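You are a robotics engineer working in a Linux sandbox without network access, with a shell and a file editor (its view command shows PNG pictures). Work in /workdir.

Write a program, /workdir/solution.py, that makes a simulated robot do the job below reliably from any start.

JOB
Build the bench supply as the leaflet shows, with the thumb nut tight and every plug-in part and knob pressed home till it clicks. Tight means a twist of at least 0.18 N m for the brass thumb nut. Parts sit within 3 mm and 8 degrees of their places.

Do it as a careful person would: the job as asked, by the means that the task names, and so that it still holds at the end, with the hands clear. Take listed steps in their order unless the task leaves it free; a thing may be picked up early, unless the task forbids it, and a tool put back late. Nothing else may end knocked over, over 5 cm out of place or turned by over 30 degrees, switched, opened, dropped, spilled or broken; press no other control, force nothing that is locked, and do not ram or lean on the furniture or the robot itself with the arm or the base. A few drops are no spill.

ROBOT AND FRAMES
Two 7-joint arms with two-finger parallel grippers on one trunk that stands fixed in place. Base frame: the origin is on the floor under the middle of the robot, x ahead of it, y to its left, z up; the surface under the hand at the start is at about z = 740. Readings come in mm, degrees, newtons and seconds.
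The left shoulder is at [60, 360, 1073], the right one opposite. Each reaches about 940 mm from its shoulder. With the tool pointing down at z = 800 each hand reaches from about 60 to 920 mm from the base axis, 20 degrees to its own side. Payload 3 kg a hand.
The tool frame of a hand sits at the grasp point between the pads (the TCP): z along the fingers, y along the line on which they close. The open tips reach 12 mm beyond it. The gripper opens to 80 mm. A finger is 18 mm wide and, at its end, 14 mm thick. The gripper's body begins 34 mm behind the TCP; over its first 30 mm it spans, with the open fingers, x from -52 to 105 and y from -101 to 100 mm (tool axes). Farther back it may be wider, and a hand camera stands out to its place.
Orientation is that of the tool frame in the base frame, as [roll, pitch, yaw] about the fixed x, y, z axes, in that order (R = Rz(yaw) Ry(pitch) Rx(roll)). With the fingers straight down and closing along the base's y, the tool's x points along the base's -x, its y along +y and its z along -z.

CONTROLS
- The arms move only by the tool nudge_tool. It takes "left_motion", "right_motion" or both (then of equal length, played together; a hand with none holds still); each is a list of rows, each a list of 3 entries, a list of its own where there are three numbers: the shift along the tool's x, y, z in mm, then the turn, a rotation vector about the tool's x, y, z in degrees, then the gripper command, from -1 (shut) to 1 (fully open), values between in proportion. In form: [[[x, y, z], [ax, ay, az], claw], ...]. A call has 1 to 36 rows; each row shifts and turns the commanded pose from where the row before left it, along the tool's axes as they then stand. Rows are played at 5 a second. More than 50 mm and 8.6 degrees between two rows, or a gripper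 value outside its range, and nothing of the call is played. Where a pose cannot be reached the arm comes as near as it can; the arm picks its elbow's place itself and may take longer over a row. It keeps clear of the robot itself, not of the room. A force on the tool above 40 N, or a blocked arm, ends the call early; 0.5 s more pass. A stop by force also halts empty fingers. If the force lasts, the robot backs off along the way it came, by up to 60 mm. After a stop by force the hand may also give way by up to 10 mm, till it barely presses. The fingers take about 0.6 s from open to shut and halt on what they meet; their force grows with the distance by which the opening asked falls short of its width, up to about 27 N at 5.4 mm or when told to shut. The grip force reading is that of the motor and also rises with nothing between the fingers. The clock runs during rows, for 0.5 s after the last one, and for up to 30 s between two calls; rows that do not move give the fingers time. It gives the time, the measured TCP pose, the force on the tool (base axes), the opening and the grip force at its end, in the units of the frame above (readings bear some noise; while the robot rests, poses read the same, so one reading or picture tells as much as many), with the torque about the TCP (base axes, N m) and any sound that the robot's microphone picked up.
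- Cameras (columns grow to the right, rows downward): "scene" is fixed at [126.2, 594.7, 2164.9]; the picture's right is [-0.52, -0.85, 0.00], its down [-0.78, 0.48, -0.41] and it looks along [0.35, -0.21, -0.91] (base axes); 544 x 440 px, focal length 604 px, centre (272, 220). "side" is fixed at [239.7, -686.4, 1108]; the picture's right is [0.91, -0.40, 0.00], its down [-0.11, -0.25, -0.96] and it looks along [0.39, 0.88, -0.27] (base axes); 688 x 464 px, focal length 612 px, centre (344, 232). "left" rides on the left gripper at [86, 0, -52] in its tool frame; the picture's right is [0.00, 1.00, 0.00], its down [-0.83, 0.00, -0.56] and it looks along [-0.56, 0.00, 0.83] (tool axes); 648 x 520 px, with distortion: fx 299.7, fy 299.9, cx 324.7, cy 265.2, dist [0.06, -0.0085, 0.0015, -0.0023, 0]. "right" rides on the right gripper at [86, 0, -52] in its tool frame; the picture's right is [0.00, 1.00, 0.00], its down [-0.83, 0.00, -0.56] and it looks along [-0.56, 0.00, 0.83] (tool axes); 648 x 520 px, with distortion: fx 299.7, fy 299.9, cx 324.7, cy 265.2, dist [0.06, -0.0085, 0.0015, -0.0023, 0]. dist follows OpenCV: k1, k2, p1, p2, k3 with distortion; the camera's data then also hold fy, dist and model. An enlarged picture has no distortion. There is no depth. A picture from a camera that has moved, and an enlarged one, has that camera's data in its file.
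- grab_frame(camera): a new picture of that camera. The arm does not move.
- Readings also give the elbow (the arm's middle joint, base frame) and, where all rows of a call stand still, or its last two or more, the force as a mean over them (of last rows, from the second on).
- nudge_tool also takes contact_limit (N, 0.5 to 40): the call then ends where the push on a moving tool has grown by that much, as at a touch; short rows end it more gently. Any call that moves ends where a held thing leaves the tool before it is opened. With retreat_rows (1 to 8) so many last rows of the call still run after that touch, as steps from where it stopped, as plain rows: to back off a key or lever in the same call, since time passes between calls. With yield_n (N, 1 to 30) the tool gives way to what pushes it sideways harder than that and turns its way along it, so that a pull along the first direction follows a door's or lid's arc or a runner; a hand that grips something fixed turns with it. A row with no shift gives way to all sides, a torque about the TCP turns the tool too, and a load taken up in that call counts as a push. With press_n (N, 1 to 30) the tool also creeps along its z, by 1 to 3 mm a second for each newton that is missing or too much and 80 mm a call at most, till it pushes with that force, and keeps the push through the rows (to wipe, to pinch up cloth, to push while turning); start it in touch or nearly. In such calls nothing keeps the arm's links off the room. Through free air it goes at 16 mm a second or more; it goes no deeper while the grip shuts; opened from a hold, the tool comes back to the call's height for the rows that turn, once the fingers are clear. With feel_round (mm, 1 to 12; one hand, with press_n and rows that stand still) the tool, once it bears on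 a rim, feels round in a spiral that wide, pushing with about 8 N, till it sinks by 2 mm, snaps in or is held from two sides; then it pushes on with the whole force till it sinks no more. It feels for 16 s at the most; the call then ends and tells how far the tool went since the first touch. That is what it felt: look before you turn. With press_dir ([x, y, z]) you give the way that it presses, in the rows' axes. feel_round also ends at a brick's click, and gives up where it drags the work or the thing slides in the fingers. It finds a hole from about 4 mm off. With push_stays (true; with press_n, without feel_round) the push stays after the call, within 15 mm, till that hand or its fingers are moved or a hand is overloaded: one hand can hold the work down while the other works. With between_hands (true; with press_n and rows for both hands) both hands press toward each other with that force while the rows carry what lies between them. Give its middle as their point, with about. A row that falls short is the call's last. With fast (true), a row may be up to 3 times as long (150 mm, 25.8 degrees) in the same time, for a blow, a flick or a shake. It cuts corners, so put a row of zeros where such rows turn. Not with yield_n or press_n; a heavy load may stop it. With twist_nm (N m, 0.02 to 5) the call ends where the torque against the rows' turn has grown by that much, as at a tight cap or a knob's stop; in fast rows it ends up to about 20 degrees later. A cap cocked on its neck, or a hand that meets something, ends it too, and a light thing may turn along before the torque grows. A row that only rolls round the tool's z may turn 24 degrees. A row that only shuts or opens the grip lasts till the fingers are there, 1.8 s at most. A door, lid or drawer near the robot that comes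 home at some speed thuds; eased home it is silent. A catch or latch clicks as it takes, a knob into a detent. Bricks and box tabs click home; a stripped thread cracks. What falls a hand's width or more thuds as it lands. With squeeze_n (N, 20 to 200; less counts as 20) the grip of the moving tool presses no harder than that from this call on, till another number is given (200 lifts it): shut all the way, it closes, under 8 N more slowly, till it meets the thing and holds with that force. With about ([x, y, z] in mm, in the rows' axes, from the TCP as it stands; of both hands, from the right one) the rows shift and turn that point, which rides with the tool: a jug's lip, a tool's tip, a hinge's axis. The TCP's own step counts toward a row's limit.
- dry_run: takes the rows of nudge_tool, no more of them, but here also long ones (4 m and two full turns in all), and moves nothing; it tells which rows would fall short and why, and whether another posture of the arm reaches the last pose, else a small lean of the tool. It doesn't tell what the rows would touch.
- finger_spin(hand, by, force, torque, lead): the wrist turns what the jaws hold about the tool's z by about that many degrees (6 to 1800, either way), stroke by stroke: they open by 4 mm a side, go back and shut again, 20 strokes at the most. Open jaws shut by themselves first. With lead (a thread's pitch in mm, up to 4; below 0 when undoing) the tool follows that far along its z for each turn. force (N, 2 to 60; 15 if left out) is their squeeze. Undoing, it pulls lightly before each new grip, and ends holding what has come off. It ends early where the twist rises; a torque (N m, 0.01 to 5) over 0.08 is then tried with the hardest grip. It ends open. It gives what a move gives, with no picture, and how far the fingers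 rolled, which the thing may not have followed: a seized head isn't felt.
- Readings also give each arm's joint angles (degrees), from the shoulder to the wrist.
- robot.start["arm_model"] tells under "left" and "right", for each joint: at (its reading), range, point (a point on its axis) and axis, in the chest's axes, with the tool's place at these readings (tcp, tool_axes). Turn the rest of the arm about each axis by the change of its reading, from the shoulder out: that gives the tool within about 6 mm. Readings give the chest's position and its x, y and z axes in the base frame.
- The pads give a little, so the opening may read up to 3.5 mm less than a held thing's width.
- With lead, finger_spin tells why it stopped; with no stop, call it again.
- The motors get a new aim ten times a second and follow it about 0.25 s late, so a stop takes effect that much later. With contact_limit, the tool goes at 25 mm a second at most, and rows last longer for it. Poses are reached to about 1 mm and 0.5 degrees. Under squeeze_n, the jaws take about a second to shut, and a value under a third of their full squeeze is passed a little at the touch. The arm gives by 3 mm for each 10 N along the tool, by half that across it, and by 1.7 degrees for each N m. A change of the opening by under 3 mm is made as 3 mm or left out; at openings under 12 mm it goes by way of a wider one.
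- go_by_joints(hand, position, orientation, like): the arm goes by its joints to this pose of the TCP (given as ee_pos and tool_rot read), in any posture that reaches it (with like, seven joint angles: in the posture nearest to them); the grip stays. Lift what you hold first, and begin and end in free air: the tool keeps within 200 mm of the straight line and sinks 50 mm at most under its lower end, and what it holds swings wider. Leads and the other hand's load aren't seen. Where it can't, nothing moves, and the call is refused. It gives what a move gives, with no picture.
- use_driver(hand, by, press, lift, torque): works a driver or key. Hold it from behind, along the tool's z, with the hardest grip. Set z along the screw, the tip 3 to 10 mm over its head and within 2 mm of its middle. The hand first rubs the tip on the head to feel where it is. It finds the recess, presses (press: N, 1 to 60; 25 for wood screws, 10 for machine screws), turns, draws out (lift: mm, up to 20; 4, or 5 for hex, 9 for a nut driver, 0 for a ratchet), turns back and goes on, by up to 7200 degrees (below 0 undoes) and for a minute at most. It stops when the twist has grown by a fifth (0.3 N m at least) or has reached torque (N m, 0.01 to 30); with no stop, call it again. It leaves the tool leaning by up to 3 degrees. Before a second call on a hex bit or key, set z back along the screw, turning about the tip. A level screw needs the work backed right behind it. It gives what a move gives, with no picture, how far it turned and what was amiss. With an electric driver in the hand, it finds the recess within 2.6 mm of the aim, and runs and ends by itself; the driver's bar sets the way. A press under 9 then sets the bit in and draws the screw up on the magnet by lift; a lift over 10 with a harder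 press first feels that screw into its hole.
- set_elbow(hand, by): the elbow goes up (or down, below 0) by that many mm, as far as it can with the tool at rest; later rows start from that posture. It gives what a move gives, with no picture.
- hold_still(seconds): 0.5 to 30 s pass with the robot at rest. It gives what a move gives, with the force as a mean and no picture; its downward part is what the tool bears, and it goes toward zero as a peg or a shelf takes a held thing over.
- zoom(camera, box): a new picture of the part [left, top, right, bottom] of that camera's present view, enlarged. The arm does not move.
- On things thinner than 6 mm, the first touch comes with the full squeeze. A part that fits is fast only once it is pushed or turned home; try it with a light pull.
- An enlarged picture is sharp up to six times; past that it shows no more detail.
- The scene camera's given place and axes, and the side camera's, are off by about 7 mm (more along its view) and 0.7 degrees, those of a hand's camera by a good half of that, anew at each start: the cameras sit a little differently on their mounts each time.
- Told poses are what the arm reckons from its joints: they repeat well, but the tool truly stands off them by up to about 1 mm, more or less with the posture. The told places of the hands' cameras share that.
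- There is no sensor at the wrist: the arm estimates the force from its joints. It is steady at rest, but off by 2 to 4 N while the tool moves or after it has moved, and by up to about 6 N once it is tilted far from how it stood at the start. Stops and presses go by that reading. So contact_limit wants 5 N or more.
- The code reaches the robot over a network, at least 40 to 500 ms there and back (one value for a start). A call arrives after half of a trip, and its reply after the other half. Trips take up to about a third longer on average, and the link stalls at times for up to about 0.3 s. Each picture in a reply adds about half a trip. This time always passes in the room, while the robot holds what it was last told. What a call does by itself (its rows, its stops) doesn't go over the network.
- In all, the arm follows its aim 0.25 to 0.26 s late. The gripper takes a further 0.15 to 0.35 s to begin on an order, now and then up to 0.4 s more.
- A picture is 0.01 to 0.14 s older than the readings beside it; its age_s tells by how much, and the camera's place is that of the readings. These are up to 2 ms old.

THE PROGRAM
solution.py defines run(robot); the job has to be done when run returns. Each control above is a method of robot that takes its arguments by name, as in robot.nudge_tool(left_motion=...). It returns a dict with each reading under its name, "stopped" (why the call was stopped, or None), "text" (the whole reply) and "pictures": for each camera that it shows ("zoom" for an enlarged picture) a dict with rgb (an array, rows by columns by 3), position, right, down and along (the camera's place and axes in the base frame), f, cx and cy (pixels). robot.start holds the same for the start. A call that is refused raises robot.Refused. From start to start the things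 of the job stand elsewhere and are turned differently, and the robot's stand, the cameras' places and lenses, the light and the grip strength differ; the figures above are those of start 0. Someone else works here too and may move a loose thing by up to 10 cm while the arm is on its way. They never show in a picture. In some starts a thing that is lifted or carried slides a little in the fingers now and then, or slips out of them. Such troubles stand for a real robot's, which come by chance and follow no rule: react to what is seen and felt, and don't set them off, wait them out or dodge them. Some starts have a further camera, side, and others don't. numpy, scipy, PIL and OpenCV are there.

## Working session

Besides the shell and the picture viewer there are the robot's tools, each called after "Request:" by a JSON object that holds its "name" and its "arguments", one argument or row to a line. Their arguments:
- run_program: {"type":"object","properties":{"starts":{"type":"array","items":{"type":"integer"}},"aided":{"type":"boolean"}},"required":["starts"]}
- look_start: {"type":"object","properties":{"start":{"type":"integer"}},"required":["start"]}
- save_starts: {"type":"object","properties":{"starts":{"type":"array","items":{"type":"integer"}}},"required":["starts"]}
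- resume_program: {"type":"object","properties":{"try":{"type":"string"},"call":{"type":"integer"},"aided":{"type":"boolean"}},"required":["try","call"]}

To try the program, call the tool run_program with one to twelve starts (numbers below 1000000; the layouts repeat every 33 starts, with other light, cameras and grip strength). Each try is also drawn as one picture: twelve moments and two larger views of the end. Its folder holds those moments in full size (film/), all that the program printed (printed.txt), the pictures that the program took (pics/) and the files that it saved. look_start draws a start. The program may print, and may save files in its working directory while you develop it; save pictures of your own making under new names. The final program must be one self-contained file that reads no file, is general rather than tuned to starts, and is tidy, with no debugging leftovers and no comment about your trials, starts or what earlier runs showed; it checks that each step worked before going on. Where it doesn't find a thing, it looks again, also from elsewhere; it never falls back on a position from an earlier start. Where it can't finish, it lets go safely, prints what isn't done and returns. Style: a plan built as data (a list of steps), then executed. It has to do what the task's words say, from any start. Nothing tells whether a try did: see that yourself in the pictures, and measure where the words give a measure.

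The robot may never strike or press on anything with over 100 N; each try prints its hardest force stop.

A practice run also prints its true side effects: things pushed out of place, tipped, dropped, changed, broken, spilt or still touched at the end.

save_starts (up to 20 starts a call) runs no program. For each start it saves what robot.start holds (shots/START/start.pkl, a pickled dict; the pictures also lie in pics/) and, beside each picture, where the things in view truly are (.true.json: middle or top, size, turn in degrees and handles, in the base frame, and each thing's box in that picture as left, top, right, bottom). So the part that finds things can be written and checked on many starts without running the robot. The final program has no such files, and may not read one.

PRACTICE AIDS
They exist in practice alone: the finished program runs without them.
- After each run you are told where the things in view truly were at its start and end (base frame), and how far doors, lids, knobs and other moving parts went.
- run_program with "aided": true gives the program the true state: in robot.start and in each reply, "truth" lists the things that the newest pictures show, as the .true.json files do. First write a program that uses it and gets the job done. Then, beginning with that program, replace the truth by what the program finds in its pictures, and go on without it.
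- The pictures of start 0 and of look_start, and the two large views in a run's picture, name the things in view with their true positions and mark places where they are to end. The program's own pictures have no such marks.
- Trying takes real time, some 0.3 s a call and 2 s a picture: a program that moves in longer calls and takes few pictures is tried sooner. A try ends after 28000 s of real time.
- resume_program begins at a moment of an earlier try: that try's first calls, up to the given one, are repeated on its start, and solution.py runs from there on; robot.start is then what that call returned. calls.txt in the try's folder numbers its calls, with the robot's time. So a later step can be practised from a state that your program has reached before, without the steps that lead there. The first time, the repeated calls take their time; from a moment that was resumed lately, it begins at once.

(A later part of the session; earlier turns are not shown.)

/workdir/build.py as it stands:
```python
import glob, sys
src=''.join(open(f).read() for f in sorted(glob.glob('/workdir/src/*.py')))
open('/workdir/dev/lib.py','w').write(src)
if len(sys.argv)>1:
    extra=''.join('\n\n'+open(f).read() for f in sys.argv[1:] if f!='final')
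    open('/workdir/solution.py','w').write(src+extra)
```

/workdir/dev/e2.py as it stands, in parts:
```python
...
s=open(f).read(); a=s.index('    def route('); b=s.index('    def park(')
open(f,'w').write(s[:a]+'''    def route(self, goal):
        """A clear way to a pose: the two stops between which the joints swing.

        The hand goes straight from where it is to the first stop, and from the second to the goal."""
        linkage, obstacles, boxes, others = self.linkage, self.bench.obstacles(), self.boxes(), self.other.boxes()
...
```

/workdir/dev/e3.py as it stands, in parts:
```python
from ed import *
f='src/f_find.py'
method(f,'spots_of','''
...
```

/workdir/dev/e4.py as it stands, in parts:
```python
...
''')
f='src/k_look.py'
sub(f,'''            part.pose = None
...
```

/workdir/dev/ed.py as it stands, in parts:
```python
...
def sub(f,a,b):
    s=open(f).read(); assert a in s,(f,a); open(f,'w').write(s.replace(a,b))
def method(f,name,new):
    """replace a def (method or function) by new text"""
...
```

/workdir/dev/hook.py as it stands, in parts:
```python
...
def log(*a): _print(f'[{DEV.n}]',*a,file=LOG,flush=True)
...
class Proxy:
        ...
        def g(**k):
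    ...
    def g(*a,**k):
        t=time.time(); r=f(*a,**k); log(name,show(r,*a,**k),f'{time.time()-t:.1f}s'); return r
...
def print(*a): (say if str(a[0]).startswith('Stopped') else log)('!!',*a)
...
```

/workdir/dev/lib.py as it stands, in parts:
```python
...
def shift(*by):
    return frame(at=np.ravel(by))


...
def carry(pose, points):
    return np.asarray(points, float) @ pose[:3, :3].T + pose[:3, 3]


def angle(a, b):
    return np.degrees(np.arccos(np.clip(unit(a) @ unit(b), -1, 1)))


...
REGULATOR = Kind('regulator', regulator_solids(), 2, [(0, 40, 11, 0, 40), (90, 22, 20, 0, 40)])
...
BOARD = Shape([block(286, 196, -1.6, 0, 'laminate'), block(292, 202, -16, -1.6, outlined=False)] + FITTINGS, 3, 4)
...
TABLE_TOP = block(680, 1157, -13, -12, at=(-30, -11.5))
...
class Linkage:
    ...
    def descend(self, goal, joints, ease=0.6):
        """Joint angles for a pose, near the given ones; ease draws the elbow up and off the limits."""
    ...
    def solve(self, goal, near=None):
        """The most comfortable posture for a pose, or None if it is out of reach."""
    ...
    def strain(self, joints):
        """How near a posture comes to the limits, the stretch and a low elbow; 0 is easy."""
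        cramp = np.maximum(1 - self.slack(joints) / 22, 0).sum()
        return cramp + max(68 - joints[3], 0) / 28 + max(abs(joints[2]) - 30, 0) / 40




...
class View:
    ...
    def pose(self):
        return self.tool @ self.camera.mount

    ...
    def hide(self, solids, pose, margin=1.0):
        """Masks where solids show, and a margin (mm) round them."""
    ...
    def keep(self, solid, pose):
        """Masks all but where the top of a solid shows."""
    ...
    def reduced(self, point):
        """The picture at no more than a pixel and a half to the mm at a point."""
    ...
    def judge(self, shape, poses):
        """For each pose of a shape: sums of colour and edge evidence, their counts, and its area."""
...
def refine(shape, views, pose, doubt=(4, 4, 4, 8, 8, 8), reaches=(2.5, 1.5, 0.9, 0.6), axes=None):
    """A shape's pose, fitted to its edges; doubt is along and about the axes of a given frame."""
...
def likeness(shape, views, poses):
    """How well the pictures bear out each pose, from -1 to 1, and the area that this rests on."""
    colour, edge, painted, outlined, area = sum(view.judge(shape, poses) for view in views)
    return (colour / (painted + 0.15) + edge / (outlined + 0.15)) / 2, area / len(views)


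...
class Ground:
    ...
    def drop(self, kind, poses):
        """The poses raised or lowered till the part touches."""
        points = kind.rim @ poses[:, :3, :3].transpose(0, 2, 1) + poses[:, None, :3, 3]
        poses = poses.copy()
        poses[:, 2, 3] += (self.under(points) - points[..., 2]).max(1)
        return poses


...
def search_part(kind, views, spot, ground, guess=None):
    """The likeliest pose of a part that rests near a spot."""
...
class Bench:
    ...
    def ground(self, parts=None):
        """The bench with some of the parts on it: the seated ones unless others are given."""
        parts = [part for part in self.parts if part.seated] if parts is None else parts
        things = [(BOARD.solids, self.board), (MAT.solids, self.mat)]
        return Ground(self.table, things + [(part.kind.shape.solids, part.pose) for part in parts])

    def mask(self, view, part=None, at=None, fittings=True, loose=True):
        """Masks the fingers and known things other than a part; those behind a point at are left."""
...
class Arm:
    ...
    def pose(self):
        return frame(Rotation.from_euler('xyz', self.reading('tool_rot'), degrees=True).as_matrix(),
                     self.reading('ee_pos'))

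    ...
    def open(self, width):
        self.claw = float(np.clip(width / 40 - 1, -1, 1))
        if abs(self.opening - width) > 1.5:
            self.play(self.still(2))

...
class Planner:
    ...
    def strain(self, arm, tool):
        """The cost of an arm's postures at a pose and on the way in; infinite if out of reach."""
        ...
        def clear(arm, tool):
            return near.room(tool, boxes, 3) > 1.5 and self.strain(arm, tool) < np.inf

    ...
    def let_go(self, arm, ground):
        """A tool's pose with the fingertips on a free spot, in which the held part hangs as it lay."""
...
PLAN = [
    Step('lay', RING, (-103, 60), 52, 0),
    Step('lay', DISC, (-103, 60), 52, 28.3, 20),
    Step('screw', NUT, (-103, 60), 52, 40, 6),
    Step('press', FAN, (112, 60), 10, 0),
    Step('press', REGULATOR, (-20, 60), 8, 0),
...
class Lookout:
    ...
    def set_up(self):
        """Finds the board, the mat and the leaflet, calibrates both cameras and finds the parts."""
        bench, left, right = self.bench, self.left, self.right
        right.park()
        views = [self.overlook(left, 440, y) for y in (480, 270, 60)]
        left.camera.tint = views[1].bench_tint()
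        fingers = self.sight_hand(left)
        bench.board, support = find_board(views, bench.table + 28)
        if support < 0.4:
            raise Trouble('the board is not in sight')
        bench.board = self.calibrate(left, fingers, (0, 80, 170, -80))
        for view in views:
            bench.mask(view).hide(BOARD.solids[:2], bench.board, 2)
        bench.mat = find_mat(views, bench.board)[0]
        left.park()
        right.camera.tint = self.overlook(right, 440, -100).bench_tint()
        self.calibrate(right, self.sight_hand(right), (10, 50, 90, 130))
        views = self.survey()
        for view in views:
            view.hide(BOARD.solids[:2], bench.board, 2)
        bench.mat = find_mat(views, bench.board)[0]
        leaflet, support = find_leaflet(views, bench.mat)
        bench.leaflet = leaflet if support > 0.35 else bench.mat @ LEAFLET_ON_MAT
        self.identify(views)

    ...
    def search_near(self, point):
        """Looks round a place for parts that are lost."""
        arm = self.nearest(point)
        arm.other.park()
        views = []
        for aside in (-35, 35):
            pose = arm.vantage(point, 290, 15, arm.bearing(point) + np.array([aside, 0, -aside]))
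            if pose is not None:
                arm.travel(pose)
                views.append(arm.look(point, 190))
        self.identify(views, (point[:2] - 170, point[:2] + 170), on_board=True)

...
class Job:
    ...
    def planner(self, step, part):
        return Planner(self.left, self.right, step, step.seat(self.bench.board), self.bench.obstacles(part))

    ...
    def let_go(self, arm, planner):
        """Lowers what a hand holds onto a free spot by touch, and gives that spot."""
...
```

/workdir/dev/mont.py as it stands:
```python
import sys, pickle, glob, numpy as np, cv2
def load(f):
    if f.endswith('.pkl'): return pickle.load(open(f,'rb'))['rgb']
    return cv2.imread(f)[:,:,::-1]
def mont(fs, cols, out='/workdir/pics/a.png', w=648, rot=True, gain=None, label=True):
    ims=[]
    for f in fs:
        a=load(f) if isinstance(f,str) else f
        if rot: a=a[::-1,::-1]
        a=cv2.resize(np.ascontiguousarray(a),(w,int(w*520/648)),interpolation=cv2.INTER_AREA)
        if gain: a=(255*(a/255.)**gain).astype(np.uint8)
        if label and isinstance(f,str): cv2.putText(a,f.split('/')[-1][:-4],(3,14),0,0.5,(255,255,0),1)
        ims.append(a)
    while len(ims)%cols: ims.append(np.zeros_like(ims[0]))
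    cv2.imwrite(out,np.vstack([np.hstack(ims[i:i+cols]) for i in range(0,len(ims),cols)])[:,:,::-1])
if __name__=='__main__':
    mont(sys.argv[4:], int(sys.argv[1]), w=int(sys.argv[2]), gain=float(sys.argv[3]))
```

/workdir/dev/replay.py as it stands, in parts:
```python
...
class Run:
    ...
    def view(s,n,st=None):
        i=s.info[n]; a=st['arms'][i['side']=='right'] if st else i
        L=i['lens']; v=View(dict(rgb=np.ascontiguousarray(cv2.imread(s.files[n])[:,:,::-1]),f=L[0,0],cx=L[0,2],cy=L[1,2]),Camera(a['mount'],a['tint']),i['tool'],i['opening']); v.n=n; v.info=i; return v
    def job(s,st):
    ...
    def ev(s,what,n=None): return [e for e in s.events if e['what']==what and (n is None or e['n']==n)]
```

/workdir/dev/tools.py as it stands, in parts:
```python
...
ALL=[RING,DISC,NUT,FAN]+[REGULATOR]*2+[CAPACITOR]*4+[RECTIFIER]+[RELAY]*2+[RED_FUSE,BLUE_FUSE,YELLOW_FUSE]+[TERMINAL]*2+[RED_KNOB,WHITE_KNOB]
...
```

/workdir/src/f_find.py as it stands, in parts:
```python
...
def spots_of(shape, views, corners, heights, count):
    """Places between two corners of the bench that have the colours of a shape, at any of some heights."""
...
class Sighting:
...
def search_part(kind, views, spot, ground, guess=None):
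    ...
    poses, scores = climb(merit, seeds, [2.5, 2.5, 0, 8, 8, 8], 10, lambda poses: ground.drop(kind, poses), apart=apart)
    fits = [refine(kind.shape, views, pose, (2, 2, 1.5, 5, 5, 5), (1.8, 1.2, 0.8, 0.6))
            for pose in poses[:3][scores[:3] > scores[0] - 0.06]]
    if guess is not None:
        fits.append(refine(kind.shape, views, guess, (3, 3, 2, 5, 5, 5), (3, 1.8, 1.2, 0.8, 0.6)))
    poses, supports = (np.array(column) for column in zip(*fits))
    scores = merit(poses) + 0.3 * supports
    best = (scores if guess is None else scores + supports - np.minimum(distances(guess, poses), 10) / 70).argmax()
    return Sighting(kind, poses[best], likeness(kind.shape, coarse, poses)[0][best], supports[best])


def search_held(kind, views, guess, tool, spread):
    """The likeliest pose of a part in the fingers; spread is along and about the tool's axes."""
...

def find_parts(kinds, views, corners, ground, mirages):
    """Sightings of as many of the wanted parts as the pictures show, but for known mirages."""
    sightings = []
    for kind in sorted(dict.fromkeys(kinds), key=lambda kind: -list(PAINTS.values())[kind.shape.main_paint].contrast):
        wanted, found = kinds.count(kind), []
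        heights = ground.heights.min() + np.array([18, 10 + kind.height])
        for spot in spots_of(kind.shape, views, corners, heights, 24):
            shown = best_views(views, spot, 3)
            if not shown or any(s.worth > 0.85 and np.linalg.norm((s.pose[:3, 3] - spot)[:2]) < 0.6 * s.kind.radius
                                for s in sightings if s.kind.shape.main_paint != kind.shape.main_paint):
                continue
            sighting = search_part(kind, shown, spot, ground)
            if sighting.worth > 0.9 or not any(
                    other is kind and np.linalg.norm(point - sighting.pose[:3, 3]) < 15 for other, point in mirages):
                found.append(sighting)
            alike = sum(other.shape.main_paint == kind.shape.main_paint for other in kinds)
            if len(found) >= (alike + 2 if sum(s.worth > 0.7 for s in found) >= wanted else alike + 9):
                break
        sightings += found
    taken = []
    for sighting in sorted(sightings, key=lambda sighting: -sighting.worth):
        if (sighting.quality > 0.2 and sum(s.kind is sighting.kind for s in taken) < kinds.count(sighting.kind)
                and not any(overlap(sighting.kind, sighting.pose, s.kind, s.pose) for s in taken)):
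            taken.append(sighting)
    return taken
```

View /workdir/pics/a.png

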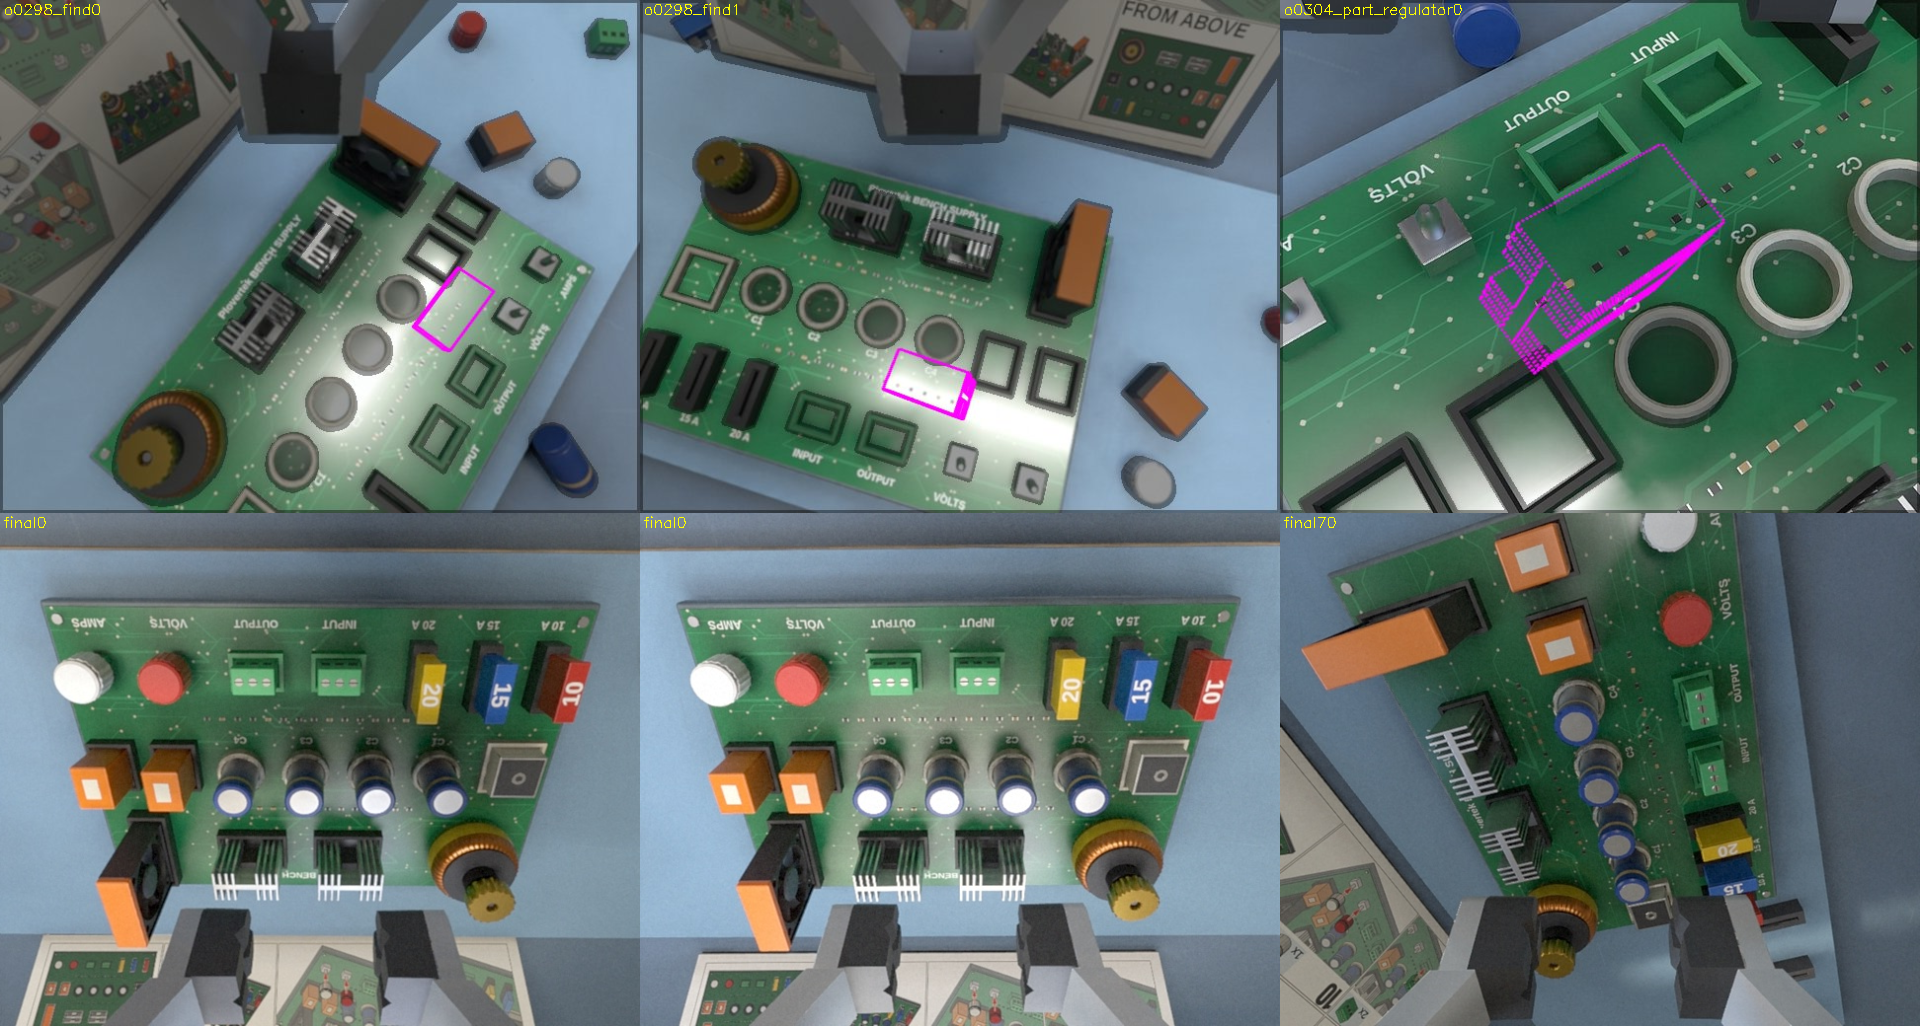

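```bash
cd /workdir && cp -r src /tmp/src_023 && cat > /tmp/e.py <<'EOF'
import sys; sys.path.insert(0,'dev')
from ed import *
f='src/f_find.py'
sub(f,'''    return Sighting(kind, poses[best], likeness(kind.shape, coarse, poses)[0][best], supports[best])


def search_held''','''    in_sight = min(1, max(view.judge(kind.shape, poses)[2][best] for view in coarse) / 0.6)
    return Sighting(kind, poses[best], in_sight * likeness(kind.shape, coarse, poses)[0][best],
                    in_sight * supports[best])


def search_held''')
sub(f,'''def find_parts(kinds, views, corners, ground, mirages):
    """Sightings of as many of the wanted parts as the pictures show, but for known mirages."""''','''def find_parts(kinds, views, corners, ground, mirages, spots=()):
    """Sightings of as many of the wanted parts as the pictures show, but for known mirages.

    It tries the places between two corners that have their colours, and any given spots."""''')
sub(f,'''        for spot in spots_of(kind.shape, views, corners, heights, 24):
''','''        for number, spot in enumerate([*spots, *spots_of(kind.shape, views, corners, heights, 24)]):
''')
sub(f,'''            if len(found) >= (alike + 2 if sum(s.worth > 0.7 for s in found) >= wanted else alike + 9):
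''','''            if number + 1 - len(spots) >= (alike + 2 if sum(s.worth > 0.7 for s in found) >= wanted else alike + 9):
''')
EOF
python3 /tmp/e.py; sed -n 1,200p dev/f6.py | head -50; cat dev/ed.py
```

```text
from surv import *
for name in sys.argv[1:]:
    r,b,views,T,e=survey(name); t0=time.time()
    S=find_parts([s.kind for s in PLAN],views,(b.mat[:2,3]-[360,590],b.mat[:2,3]+[290,570]),b.ground(),[])
    out=[]
    for s in S:
        c=[t for t in T if t['kind']==s.kind.name]
        if c:
            t=min(c,key=lambda t:np.linalg.norm(s.pose[:3,3]-t['centre'])); er=np.linalg.norm(s.pose[:3,3]-t['centre'])
            if er>4: out.append(f"WRONG {s.kind.name} {s.worth:.2f} {s.pose[:3,3].round()} true {t['centre']}")
        elif s.worth<0.75: out.append(f'{s.kind.name} {s.worth:.2f} {s.pose[:3,3].round()}')
    print(name,len(S),f'{time.time()-t0:.0f}s min {min(s.worth for s in S):.2f}',out,flush=True)
import os,re; os.chdir('/workdir')
def sub(f,a,b):
    s=open(f).read(); assert a in s,(f,a); open(f,'w').write(s.replace(a,b))
def method(f,name,new):
    """replace a def (method or function) by new text"""
    s=open(f).read(); m=re.search(r'^( *)def '+name+r'\(',s,re.M); ind=m.group(1)
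    e=re.search(r'^\n*(?= {0,%d}\S)'%len(ind),s[s.index('\n',m.end())+1:],re.M)
    rest=s[s.index('\n',m.end())+1:]
    lines=rest.split('\n'); k=0
    while k<len(lines) and (not lines[k].strip() or len(lines[k])-len(lines[k].lstrip())>len(ind)): k+=1
    while k and not lines[k-1].strip(): k-=1
    open(f,'w').write(s[:m.start()]+new.strip('\n')+'\n'+'\n'.join(lines[k:]))
```

```bash
cd /workdir && cat > /tmp/e.py <<'EOF'
import sys; sys.path.insert(0,'dev')
from ed import *
f='src/f_find.py'
sub(f,'''        for number, spot in enumerate([*spots, *spots_of(kind.shape, views, corners, heights, 24)]):
''','''        for spot in [*spots, *spots_of(kind.shape, views, corners, heights, 24)]:
''')
sub(f,'if number + 1 - len(spots) >= (','if len(found) - len(spots) >= (')
f='src/k_look.py'
method(f,'identify','''
    def identify(self, views, corners=None, least=0.0, spots=()):
        """Looks through pictures for the parts whose places are not known; on the board only at given spots."""
        bench = self.bench
        if corners is None:
            corners = bench.mat[:2, 3] - [370, 590], bench.mat[:2, 3] + [290, 570]
        lost = [part for part in bench.parts if part.pose is None and part not in (self.left.load, self.right.load)]
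        for view in views:
            bench.mask(view).keep(TABLE_TOP, bench.mat)
            view.hide([] if spots else BOARD.solids[:2], bench.board)
        for sighting in find_parts([part.kind for part in lost], views, corners, bench.ground(), self.mirages, spots):
            if sighting.worth > least:
                next(part for part in lost if part.kind is sighting.kind and part.pose is None).pose = sighting.pose

    def find_lost(self, views, least, corners=None):
        """Looks for lost parts round the board, and then all over it, where colours tell little."""
        spots = carry(self.bench.board, [(x, y, 12) for x in range(-135, 136, 18) for y in range(-90, 91, 18)])
        self.identify(views, corners, 0.75)
        self.identify(views, corners, least, list(spots))
''')
sub(f,"self.identify(views, (point[:2] - 170, point[:2] + 170), on_board=True)","self.find_lost(views, 0.45, (point[:2] - 170, point[:2] + 170))")
EOF
python3 /tmp/e.py; python3 build.py; cd dev; cat > f8.py <<'EOF'
from replay import *
import lib
# replay searches for lost parts: f8.py RUN:N ...
_f=lib.find_parts; _s=lib.search_part; ALL=[]
def sp(*a,**k):
    s=_s(*a,**k); ALL.append(s); return s
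lib.search_part=sp
for a in sys.argv[1:]:
    name,n=a.split(':'); r=Run(name+'/'); e=r.ev('find',int(n))[0]; j=r.job(e['state'])
    views=[r.view(k,e['state']) for k in e['views']]; t0=time.time(); ALL.clear()
    lost=[p for p in j.bench.parts if p.pose is None]
    j.lookout.find_lost(views,0.3,e['corners'])
    top=[]
    for s in sorted(ALL,key=lambda s:-s.worth):
        if len(top)<4 and all(np.linalg.norm(s.pose[:3,3]-o.pose[:3,3])>15 for o in top): top.append(s)
    print(a,[(p.kind.name,p.pose is not None and p.pose[:3,3].round().tolist()) for p in lost],f'{len(ALL)} tried {time.time()-t0:.0f}s |','; '.join(f'{s.quality:.2f}/{s.support:.2f} {s.pose[:3,3].round().astype(int)}' for s in top),flush=True)
EOF
(python3 f8.py 023_start6:298 023_start4:320 023_start4:360 023_start4:388 023_start4:524 023_start4:1269 > a.txt 2>&1 &) ; grep -h 'find [01]/1' ../runs/021_start{13,9,14}/log.txt ../runs/023_start{12,18,19,2,21}/log.txt | cut -c1-80; sleep 200; cat a.txt
```

```text
[298] find 0/1 0s: 
[298] find 1/1 1s: regulator 0.79 [665. 140. 788.] t90
[419] find 1/1 1s: capacitor 0.93 [381. 135. 752.] t89
[694] find 0/1 0s: 
[694] find 0/1 1s: 
[719] find 1/1 2s: capacitor 0.43 [ 342. -392.  760.] t128
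[727] find 1/1 1s: capacitor 0.48 [ 368. -401.  750.] t101
[727] find 1/1 1s: capacitor 0.48 [ 368. -401.  750.] t101
[735] find 0/1 1s: 
[735] find 0/1 1s: 
[759] find 1/1 1s: capacitor 0.41 [ 357. -395.  759.] t125
[767] find 0/1 2s: 
[767] find 0/1 1s: 
[791] find 0/1 1s: 
[815] find 0/1 0s: 
[815] find 1/1 1s: capacitor 0.43 [649.  98. 849.] t24
[821] find 0/1 1s: 
[821] find 0/1 1s: 
[847] find 0/1 1s: 
[871] find 0/1 1s: 
[871] find 0/1 1s: 
[895] find 0/1 5s: 
[895] find 0/1 3s: 
[79] find 0/1 0s: 
[79] find 1/1 1s: ring tran 1.09 [725. 297. 782.] t2
[284] find 1/1 2s: regulator 0.68 [576. -11. 772.] t1
[1036] find 1/1 1s: terminal 0.98 [438.  -6. 748.] t103
[1069] find 1/1 1s: terminal 0.96 [341.  16. 746.] t89
[362] find 1/1 1s: capacitor 0.90 [381. 159. 752.] t89
[521] find 1/1 1s: capacitor 0.88 [384.  80. 750.] t90
[540] find 1/1 1s: capacitor 0.86 [460. 618. 751.] t90
[631] find 1/1 1s: capacitor 0.96 [406. 213. 752.] t90
[707] find 1/1 1s: relay 1.00 [568.  39. 763.] t92
[185] find 1/1 0s: fan 1.00 [759.  38. 762.] t90
[679] find 1/1 0s: red fuse 0.97 [387.  54. 744.] t90
[967] find 1/1 1s: terminal 0.77 [517.  46. 761.] t90
[464] find 1/1 1s: capacitor 0.95 [439.  60. 750.] t90
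[772] find 1/1 0s: blue fuse 0.78 [440.  50. 747.] t88
[521] find 1/1 1s: capacitor 0.79 [838. 601. 752.] t90
[608] find 1/1 0s: relay 0.95 [471. 157. 756.] t2
[729] find 1/1 0s: red fuse 1.02 [384. -21. 747.] t90
[816] find 1/1 0s: blue fuse 0.77 [385. -21. 748.] t90
[59] find 1/1 3s: ring tran 1.10 [864. 703. 754.] t0
[192] find 1/1 0s: fan 1.01 [379.  52. 749.] t90
[718] find 1/1 0s: relay 1.05 [418.  56. 751.] t90
[797] find 1/1 0s: relay 1.02 [400. 206. 751.] t90
[1099] find 1/1 0s: yellow fu 1.03 [404.  55. 746.] t89
023_start6:298 [('regulator', [606.0, 331.0, 796.0])] 183 tried 35s | 0.29/0.72 [606 331 796]; 0.25/0.85 [634 316 815]; 0.22/0.87 [512 274 788]; 0.21/0.89 [516 257 800]
023_start4:320 [('regulator', [524.0, 63.0, 788.0])] 62 tried 9s | 0.31/0.73 [497 167 765]; 0.20/0.82 [524  63 788]; 0.26/0.59 [ 494 -145  766]; 0.18/0.76 [571  68 812]
023_start4:360 [('regulator', [633.0, 169.0, 795.0])] 195 tried 48s | 0.37/0.94 [633 169 795]; 0.23/0.83 [713 283 819]; 0.17/0.95 [688 179 831]; 0.21/0.81 [497 563 780]
023_start4:388 [('regulator', [633.0, 159.0, 795.0])] 195 tried 46s | 0.32/0.94 [633 159 795]; 0.28/0.72 [477 351 774]; 0.20/0.72 [498 524 778]; 0.16/0.85 [498 273 780]
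023_start4:524 [('regulator', [309.0, 264.0, 760.0])] 3 tried 1s | 0.50/0.88 [309 264 760]; 0.36/0.60 [295 251 769]; 0.14/0.55 [320 244 762]
023_start4:1269 [('yellow fuse', False)] 184 tried 26s | 0.11/0.54 [664 123 803]; 0.13/0.33 [668 330 812]; 0.13/0.32 [661 166 797]; 0.10/0.30 [654 104 846]
```

```bash
cd /workdir/dev && cat > t.py <<'EOF'
from replay import *
r=Run('023_start6/'); e=r.ev('find',298)[0]; j=r.job(e['state']); b=j.bench
views=[r.view(k,e['state']) for k in e['views']]
for v in views: b.mask(v).keep(TABLE_TOP,b.mat)
seat=PLAN[5].seat(b.board); g=b.ground()
print(seat[:3,3], g.drop(REGULATOR,np.array([seat]))[0][:3,3])
c=[v.reduced(seat[:3,3]) for v in views]
for dz in (0,4,8):
    p=shift(0,0,dz)@seat
    print(dz,likeness(REGULATOR.shape,c,np.array([p])),[v.judge(REGULATOR.shape,np.array([p])).ravel().round(2) for v in c])
p,s=refine(REGULATOR.shape,views,seat); print(p[:3,3],s)
s=search_part(REGULATOR,views,seat[:3,3],g); print(s.pose[:3,3],s.quality,s.support,angle(s.pose[:3,2],Z))
s=search_part(REGULATOR,views,seat[:3,3],g,seat); print(s.pose[:3,3],s.quality,s.support,angle(s.pose[:3,2],Z))
for v in views: b.mask(v,fittings=False)
s=search_part(REGULATOR,views,seat[:3,3],g); print(s.pose[:3,3],s.quality,s.support,angle(s.pose[:3,2],Z))
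EOF
python3 t.py; grep -h 'home regulator' ../runs/023*/log.txt | cut -c1-60; grep -h '^\[[0-9]*\] part regulator' ../runs/02[13]*/log.txt | awk '{print $4}' | tr '\n' ' '
```

```text
[675.57 150.57 788.23] [675.57 150.57 796.51]
0 (array([0.12]), array([2407.11])) [array([   0.13,    0.12,    0.64,    0.54, 2455.27]), array([   0.04,    0.04,    0.61,    0.57, 2358.94])]
4 (array([0.15]), array([2407.11])) [array([   0.03,    0.14,    0.66,    0.6 , 2455.27]), array([   0.22,    0.04,    0.66,    0.59, 2358.94])]
8 (array([0.17]), array([2407.11])) [array([   0.09,    0.14,    0.72,    0.63, 2455.27]), array([   0.23,    0.05,    0.7 ,    0.68, 2358.94])]
[675.39 150.1  791.18] 0.8405797101449275
[676.08 149.67 791.94] 0.25184028337675496 0.5253012048192771 88.20841072772997
[675.36 150.09 791.12] 0.22390233470127166 0.8412698412698413 1.168153926763762
[675.01 149.9  791.75] 0.32175976869671846 0.620174987133299 89.62360723748436
[301] home regulator True 0.97 [-0.  -0.4  0.1  0.2  0.   0.
[354] home regulator True 0.99 [ 0.   0.1  0.4 -0.  -0.   0.
[255] home regulator True 0.97 [-0.   0.2  0.1  0.3  0.1 -0.
[312] home regulator True 0.96 [ 0.2  0.2  0.3  0.2  0.1 -0.
[265] home regulator True 0.99 [ 0.1 -0.1  0.  -0.1  0.1 -0.
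[316] home regulator True 0.97 [ 0.4 -0.5 -0.1  0.2 -0.   0.
[246] home regulator True 0.97 [ 0.1 -0.   0.1  0.1  0.   0.
[289] home regulator True 0.98 [ 0.1 -0.3  0.2  0.   0.1  0.
[295] home regulator True 0.96 [0.  0.1 0.  0.4 0.1 0.4] err
[363] home regulator True 0.97 [ 0.1 -0.1 -0.1  0.3  0.1  0.
[286] home regulator True 0.99 [-0.1 -0.1  0.4 -0.1  0.1  0.
[555] home regulator True 0.96 [ 0.1 -0.   0.7 -0.2 -0.1  0.
[259] home regulator True 0.96 [ 0.1 -0.3  0.4 -0.   0.   0.
0.49/0.93 0.32/0.98 0.43/0.94 0.37/0.94 0.22/0.98 0.32/0.89 0.55/0.90 0.43/0.95 0.52/0.94 0.60/0.94 0.38/0.98 0.52/0.94 0.50/0.76 0.42/0.98 0.49/0.93 0.61/0.95 0.54/0.93 0.47/0.98 0.57/0.95 0.56/0.92 0.32/0.96 0.46/0.93 0.50/0.95 0.31/0.98 0.44/0.95 0.53/0.96 0.37/0.98 0.48/0.98 0.46/0.99 0.42/0.95 0.48/0.97 0.60/0.91 0.37/0.98 0.51/0.88 0.60/0.95 0.46/0.95 0.55/0.85 0.61/0.96 0.50/0.97 0.59/0.96 0.53/0.98 0.45/0.97 0.52/0.98 0.57/0.96 0.42/0.91 0.52/0.92 0.59/0.96 0.39/0.98 0.52/0.96 0.57/0.91 0.51/0.97 0.57/0.92 0.58/0.92 0.27/0.97 0.46/0.95 0.60/0.93 0.46/0.98 0.57/0.95 0.53/0.94 0.19/0.97 0.38/0.94 0.57/0.93 0.44/0.98 0.54/0.95 0.28/0.84 0.14/0.99 0.23/0.94 0.53/0.92 0.44/0.95 0.52/0.92 0.59/0.95 0.38/0.96 0.52/0.95 0.63/0.95 0.61/0.96 0.70/0.80 0.49/0.93 0.49/0.97 0.51/0.94 0.54/0.96 0.48/0.96 0.51/0.80 0.59/0.94 0.49/0.97 0.57/0.90 0.52/0.93 0.44/0.96 0.51/0.94 0.57/0.95 0.36/0.98 0.49/0.95 0.46/0.93 0.31/0.98 0.43/0.87 0.65/0.98 0.36/0.98 0.53/0.97 0.54/0.96 0.63/0.99 0.63/0.92 0.61/0.95 0.46/0.96 0.57/0.95 0.50/0.95 0.52/0.96 0.54/0.91 0.63/0.92 0.24/0.82 0.62/0.93 0.43/0.96 0.56/0.95 0.25/0.83 0.28/0.89 0.24/0.83 0.08/0.17 0.08/0.13 0.40/0.82 0.14/0.10 0.38/0.83 -0.03/0.22 0.40/0.83 0.25/0.83 0.24/0.83 0.31/0.98 0.27/0.94 0.32/0.96 0.56/0.93 0.38/0.97 0.50/0.95 0.60/0.98 0.45/0.97 0.55/0.96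 -0.24/0.37 0.26/0.36 0.26/0.83 0.04/0.49 0.13/0.69 0.25/0.60 -0.01/0.65 0.11/0.50 0.19/0.83 0.26/0.89 0.25/0.85 0.10/0.90 0.25/0.83 0.24/0.83 0.24/0.83 0.41/0.83 0.27/0.83 0.18/0.83 0.26/0.81 0.24/0.83 0.09/0.27 
```

```bash
cd /workdir/dev && cat > t.py <<'EOF'
from replay import *
r=Run('023_start8/'); st=r.states[107]; j=r.job(st); a=j.left; L=a.linkage
step=PLAN[1]; a.up=st['arms'][0]['up']; pl=j.planner(step,a.load); tool=pl.let_go(a,j.bench.ground())
print(tool[:3,3],Rotation.from_matrix(tool[:3,:3]).as_euler('xyz',degrees=True))
for dz in range(0,81,10):
    g=shift(0,0,dz)@tool; q=L.solve(g); print(dz,q,q is not None and round(L.strain(q),2))
q=L.solve(tool); print(L.descend(shift(0,0,55)@tool,q), L.descend(shift(0,0,55)@tool,q,0))
EOF
python3 t.py
```

```text
[389.53 129.93 756.51] [179.7   20.2  179.95]
0 [ 67.76  29.36 -20.71 158.3   17.11 -19.65  33.83] 0.68
10 [ 70.88  27.45 -24.14 159.25  15.46 -18.08  35.13] 0.65
20 None False
30 None False
40 None False
50 None False
60 None False
70 [ 29.16   8.84  -1.78 152.92 -88.15   9.14 114.1 ] 0.82
80 [ 29.9    6.61  -2.42 154.36 -83.21   9.23 109.19] 0.66
[ 75.79  19.89 -19.73 153.44  74.33 -10.95 -17.3 ] [ 86.03  18.98 -37.   161.59  26.29 -10.5   25.37]
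```

```bash
cd /workdir && python3 - <<'EOF'
import re,glob,numpy as np
Q=[];W=[]
for f in glob.glob('runs/02[13]*/log.txt'):
    stage=''
    for l in open(f):
        if '==' in l: stage=l.split('==')[1].split(' real')[0]
        m=re.search(r'go_by_joints.* p\[([^\]]*)\] r\[([^\]]*)\].* q\[([^\]]*)\]',l)
        if m:
            q=np.array(m[3].split(),float); Q.append(q)
            if q[5]<8: W.append((f[5:16],l[:7],stage,m[1],m[2],q.astype(int).tolist()))
Q=np.array(Q); print(len(Q),np.percentile(Q[:,5],[0.1,1,5,25,50]))
print(len(W))
for w in W[:25]: print(*w)
EOF
```

```text
4901 [-0.2 15.  24.  36.  46. ]
13
021_start16 [85]     pick clamp disc 823.9 637.  823.7 -179.9  -36.1   20.  [-21, 56, 1, 83, -6, 4, -174]
021_start16 [102]    pick clamp disc 836.7 632.3 818.1 179.9 -45.9  30.1 [-6, 62, -17, 82, -4, -6, -154]
021_start16 [120]    pick clamp disc 855.9 643.8 817.8 -179.7  -46.    29.6 [-9, 65, -15, 73, -10, -2, -150]
021_start17 [320]    pick rectifier 825.6 542.2 818.6 -179.7  -36.     9.8 [-16, 53, 3, 91, 0, 0, -185]
021_start11 [1027]   pick terminal 572.4 147.3 862.4 179.9 -45.1  33.9 [61, 42, -14, 111, 18, -17, -178]
021_start9/ [174]    pick fan  537.9 -159.7  810.8 178.1 -12.8  10.6 [20, 21, -1, 139, -28, 7, -143]
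021_start9/ [1074]   pick terminal 339.7   7.7 826.7 179.8  -9.   58.4 [47, 13, 4, 149, -1, 7, -184]
023_start21 [65]     pick ring transformer 828.3 693.  824.3 179.8 -45.   15.2 [-35, 63, 14, 76, -16, -3, -182]
023_start16 [92]     pick clamp disc 832.  639.5 825.9 -179.8  -36.1   19.8 [-21, 57, 1, 80, -5, 5, -176]
021_start2/ [251]    pick clamp disc 306.4 728.4 847.7 -179.9   10.8 -123.9 [-55, 7, 0, 154, 1, 6, -1]
021_start2/ [283]    pick clamp disc 285.7 760.5 842.5 179.7  20.9 -90.3 [-64, 11, -3, 147, -73, 7, 94]
023_start19 [1030]   fit white knob 596.6  77.1 863.4 179.9  30.  131.7 [25, 24, 8, 124, 69, 5, -84]
023_start6/ [264]    pick regulator  449.8 -113.9  809.7 164.8  10.5 128.9 [67, 20, -27, 152, 15, -6, 76]
```

```bash
cd /workdir && grep -E '==|!!|find|held|plan|put_down' runs/023_start21/log.txt | awk '{n=substr($1,2)+0} (n>=660 && n<=830)' | cut -c1-150 | head -70; ls runs/023_start21/o06[89]*held*
```

```text
[662] plan pick right side w26 lean0 c3.2 at [589.8 149.1 767.5] g[ -5.3   0.  -14.9] 0.8s
[665] plan pick right side w26 lean0 c2.9 at [590.8 147.3 767.6] g[ -5.3   0.  -16.9] 0.4s
[675] held relay 0.55/0.99 moved [-0.  -0.1 -0.3 -0.   0.6 -0. ] err[ 0.4  0.3 -0.5] tilt 90.4/90 0.1s
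[675] == hand_over relay real 1747s
[679] held relay 0.45/0.98 moved [ 2.  -0.   0.   0.2  8.4  0.2] err[ 2.2  0.4 -0.9] tilt 53.8/45 0.1s
[684] held relay 0.20/0.57 moved [-1.3 -0.4 -1.8 -1.7 -0.   1.8] err[-1.1 -1.1  0.8] tilt 48.0/41 0.1s
[684] !! relay: it has moved in the fingers
[684] == recover relay real 1766s
[686] == hand_over relay real 1769s
[689] held relay 0.44/1.00 moved [ 0.1 -0.  -0.   0.   0.2  0. ] err[ 3.   0.2 -1.6] tilt 49.9/41 0.1s
[693] held relay 0.20/0.48 moved [-1.2 -0.8 -1.3 -1.5  0.2  0.7] err[-1.  -1.5  1.4] tilt 48.4/41 0.1s
[693] !! relay: it has moved in the fingers
[693] == recover relay real 1782s
[695] == hand_over relay real 1787s
[698] held relay 0.45/1.00 moved [ 0. -0. -0.  0.  0. -0.] err[ 3.   0.3 -1.6] tilt 49.9/41 0.1s
[702] held relay 0.21/0.52 moved [-2.9 -0.8 -0.8 -2.1 -0.3  0.5] err[-2.6 -1.5  1.9] tilt 47.8/41 0.1s
[702] !! relay: it has moved in the fingers
[702] == recover relay real 1800s
[704] == let_go relay real 1803s
[718] find 1/1 0s: relay 1.05 [418.  56. 751.] t90
[718] find 0/0 0s: 
[718] == pick relay real 1830s
[718] plan pick left side w26 lean1 c9.3 at [731.7 191.9 766.4] g[-5.3  0.  10.1] 1.8s
[720] plan pick left side w26 lean0 c9.3 at [731.4 192.4 767.5] g[-5.3  0.  10.1] 2.9s
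[725] plan pick left side w26 lean0 c8.9 at [731.4 192.1 768. ] g[-5.3  0.  10.1] 1.7s
[734] held relay 0.62/1.00 moved [-0.8  0.3  0.5  0.2  0.6  0.1] err[-0.8  0.1 -0.4] tilt 90.6/90 0.1s
[734] == put_down relay real 1862s
[734] put_down left side w26 lean1 c3.7 at [395.  205.  757.5] g[-6.7  0.   9.2] 5.7s
[741] == pick relay real 1888s
[741] plan pick right side w26 lean0 c2.4 at [373.  205.  756.7] g[ -5.3   0.  -12.9] 4.2s
[745] plan pick right side w26 lean0 c2.9 at [372.4 204.9 755.4] g[ -5.3   0.  -12.9] 1.1s
[748] plan pick right side w26 lean0 c2.5 at [371.9 204.3 755.8] g[ -5.3   0.  -12.9] 0.2s
[754] held relay 0.44/1.00 moved [ 0.7  0.1  1.9  0.3 12.9 -0.1] err[ 0.7 -1.1  1.1] tilt 103.0/90 0.1s
[754] == hand_over relay real 1914s
[759] held relay 0.24/1.00 moved [-0.1  0.   0.  -0.1 -0.5  0.1] err[ 0.3 -0.3  1. ] tilt 51.7/40 0.0s
[763] held relay 0.22/0.51 moved [ 0.3 -4.1 -0.1 -1.4 -0.1  0.9] err[-0.3 -2.4  0.8] tilt 50.3/40 0.1s
[763] !! relay: it has moved in the fingers
[763] == recover relay real 1933s
[765] == hand_over relay real 1937s
[768] held relay 0.23/1.00 moved [-0.   0.  -0.  -0.1 -0.   0. ] err[ 0.9 -0.5  1.8] tilt 51.6/40 0.1s
[771] held relay 0.21/0.48 moved [-0.4 -4.2  0.3 -1.1 -0.8  0.7] err[-1.  -2.5  1.1] tilt 50.4/40 0.1s
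[771] !! relay: it has moved in the fingers
[771] == recover relay real 1948s
[773] == hand_over relay real 1952s
[776] held relay 0.22/1.00 moved [ 0.  0. -0. -0.  0.  0.] err[ 1.2 -0.3  1.5] tilt 51.6/40 0.1s
[779] held relay 0.27/0.45 moved [-0.4 -4.   0.5 -1.6 -0.1  1.4] err[-0.8 -2.4  1.5] tilt 50.1/40 0.1s
[779] !! relay: it has moved in the fingers
[779] == recover relay real 1964s
[781] == let_go relay real 1966s
[797] find 1/1 0s: relay 1.02 [400. 206. 751.] t90
[797] find 0/0 0s: 
[797] == pick relay real 1998s
[797] plan pick right side w26 lean1 c2.5 at [405.3  55.5 756. ] g[ -5.3   0.  -12.9] 5.5s
[801] plan pick right side w26 lean0 c2.9 at [405.2  55.2 755.4] g[ -5.3   0.  -12.9] 0.8s
[804] plan pick right side w26 lean0 c2.6 at [405.2  55.1 755.5] g[ -5.3   0.  -12.9] 0.1s
[810] held relay 0.50/0.98 moved [-0.1  0.2 -0.2  0.  -0.3 -0.1] err[-0.1 -0.3  0.1] tilt 89.8/90 0.1s
[810] == hand_over relay real 2025s
[813] held relay 0.39/0.99 moved [ 0.3  0.2 -0.2 -0.2  0.3 -0.4] err[-0.2  0.6 -0.5] tilt 45.2/45 0.1s
[816] held relay 0.31/0.97 moved [-0.1  0.6 -0.  -0.1 -0.2  0.2] err[ 0.3 -0.5 -0.6] tilt 45.1/45 0.1s
[826] held relay 0.35/1.00 moved [-0.5  0.   0.2  0.   2.2  0. ] err[-0.4 -0.4 -0.2] tilt 45.3/45 0.1s
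[826] == fit relay real 2057s
[829] held relay 0.21/0.98 moved [ 0.3  0.  -0.1  0.1  0.6 -0. ] err[-0.8 -0.  -0.6] tilt 0.6/1 0.1s
runs/023_start21/o0684_held_relay0.jpg
runs/023_start21/o0689_held_relay0.jpg
runs/023_start21/o0693_held_relay0.jpg
runs/023_start21/o0698_held_relay0.jpg
```

```bash
cd /workdir && rm -f pics/a.png && python3 dev/mont.py 3 600 1 runs/023_start21/o0{675,679,684,754,759,763}_held*.jpg
```

```text
(no output)
```

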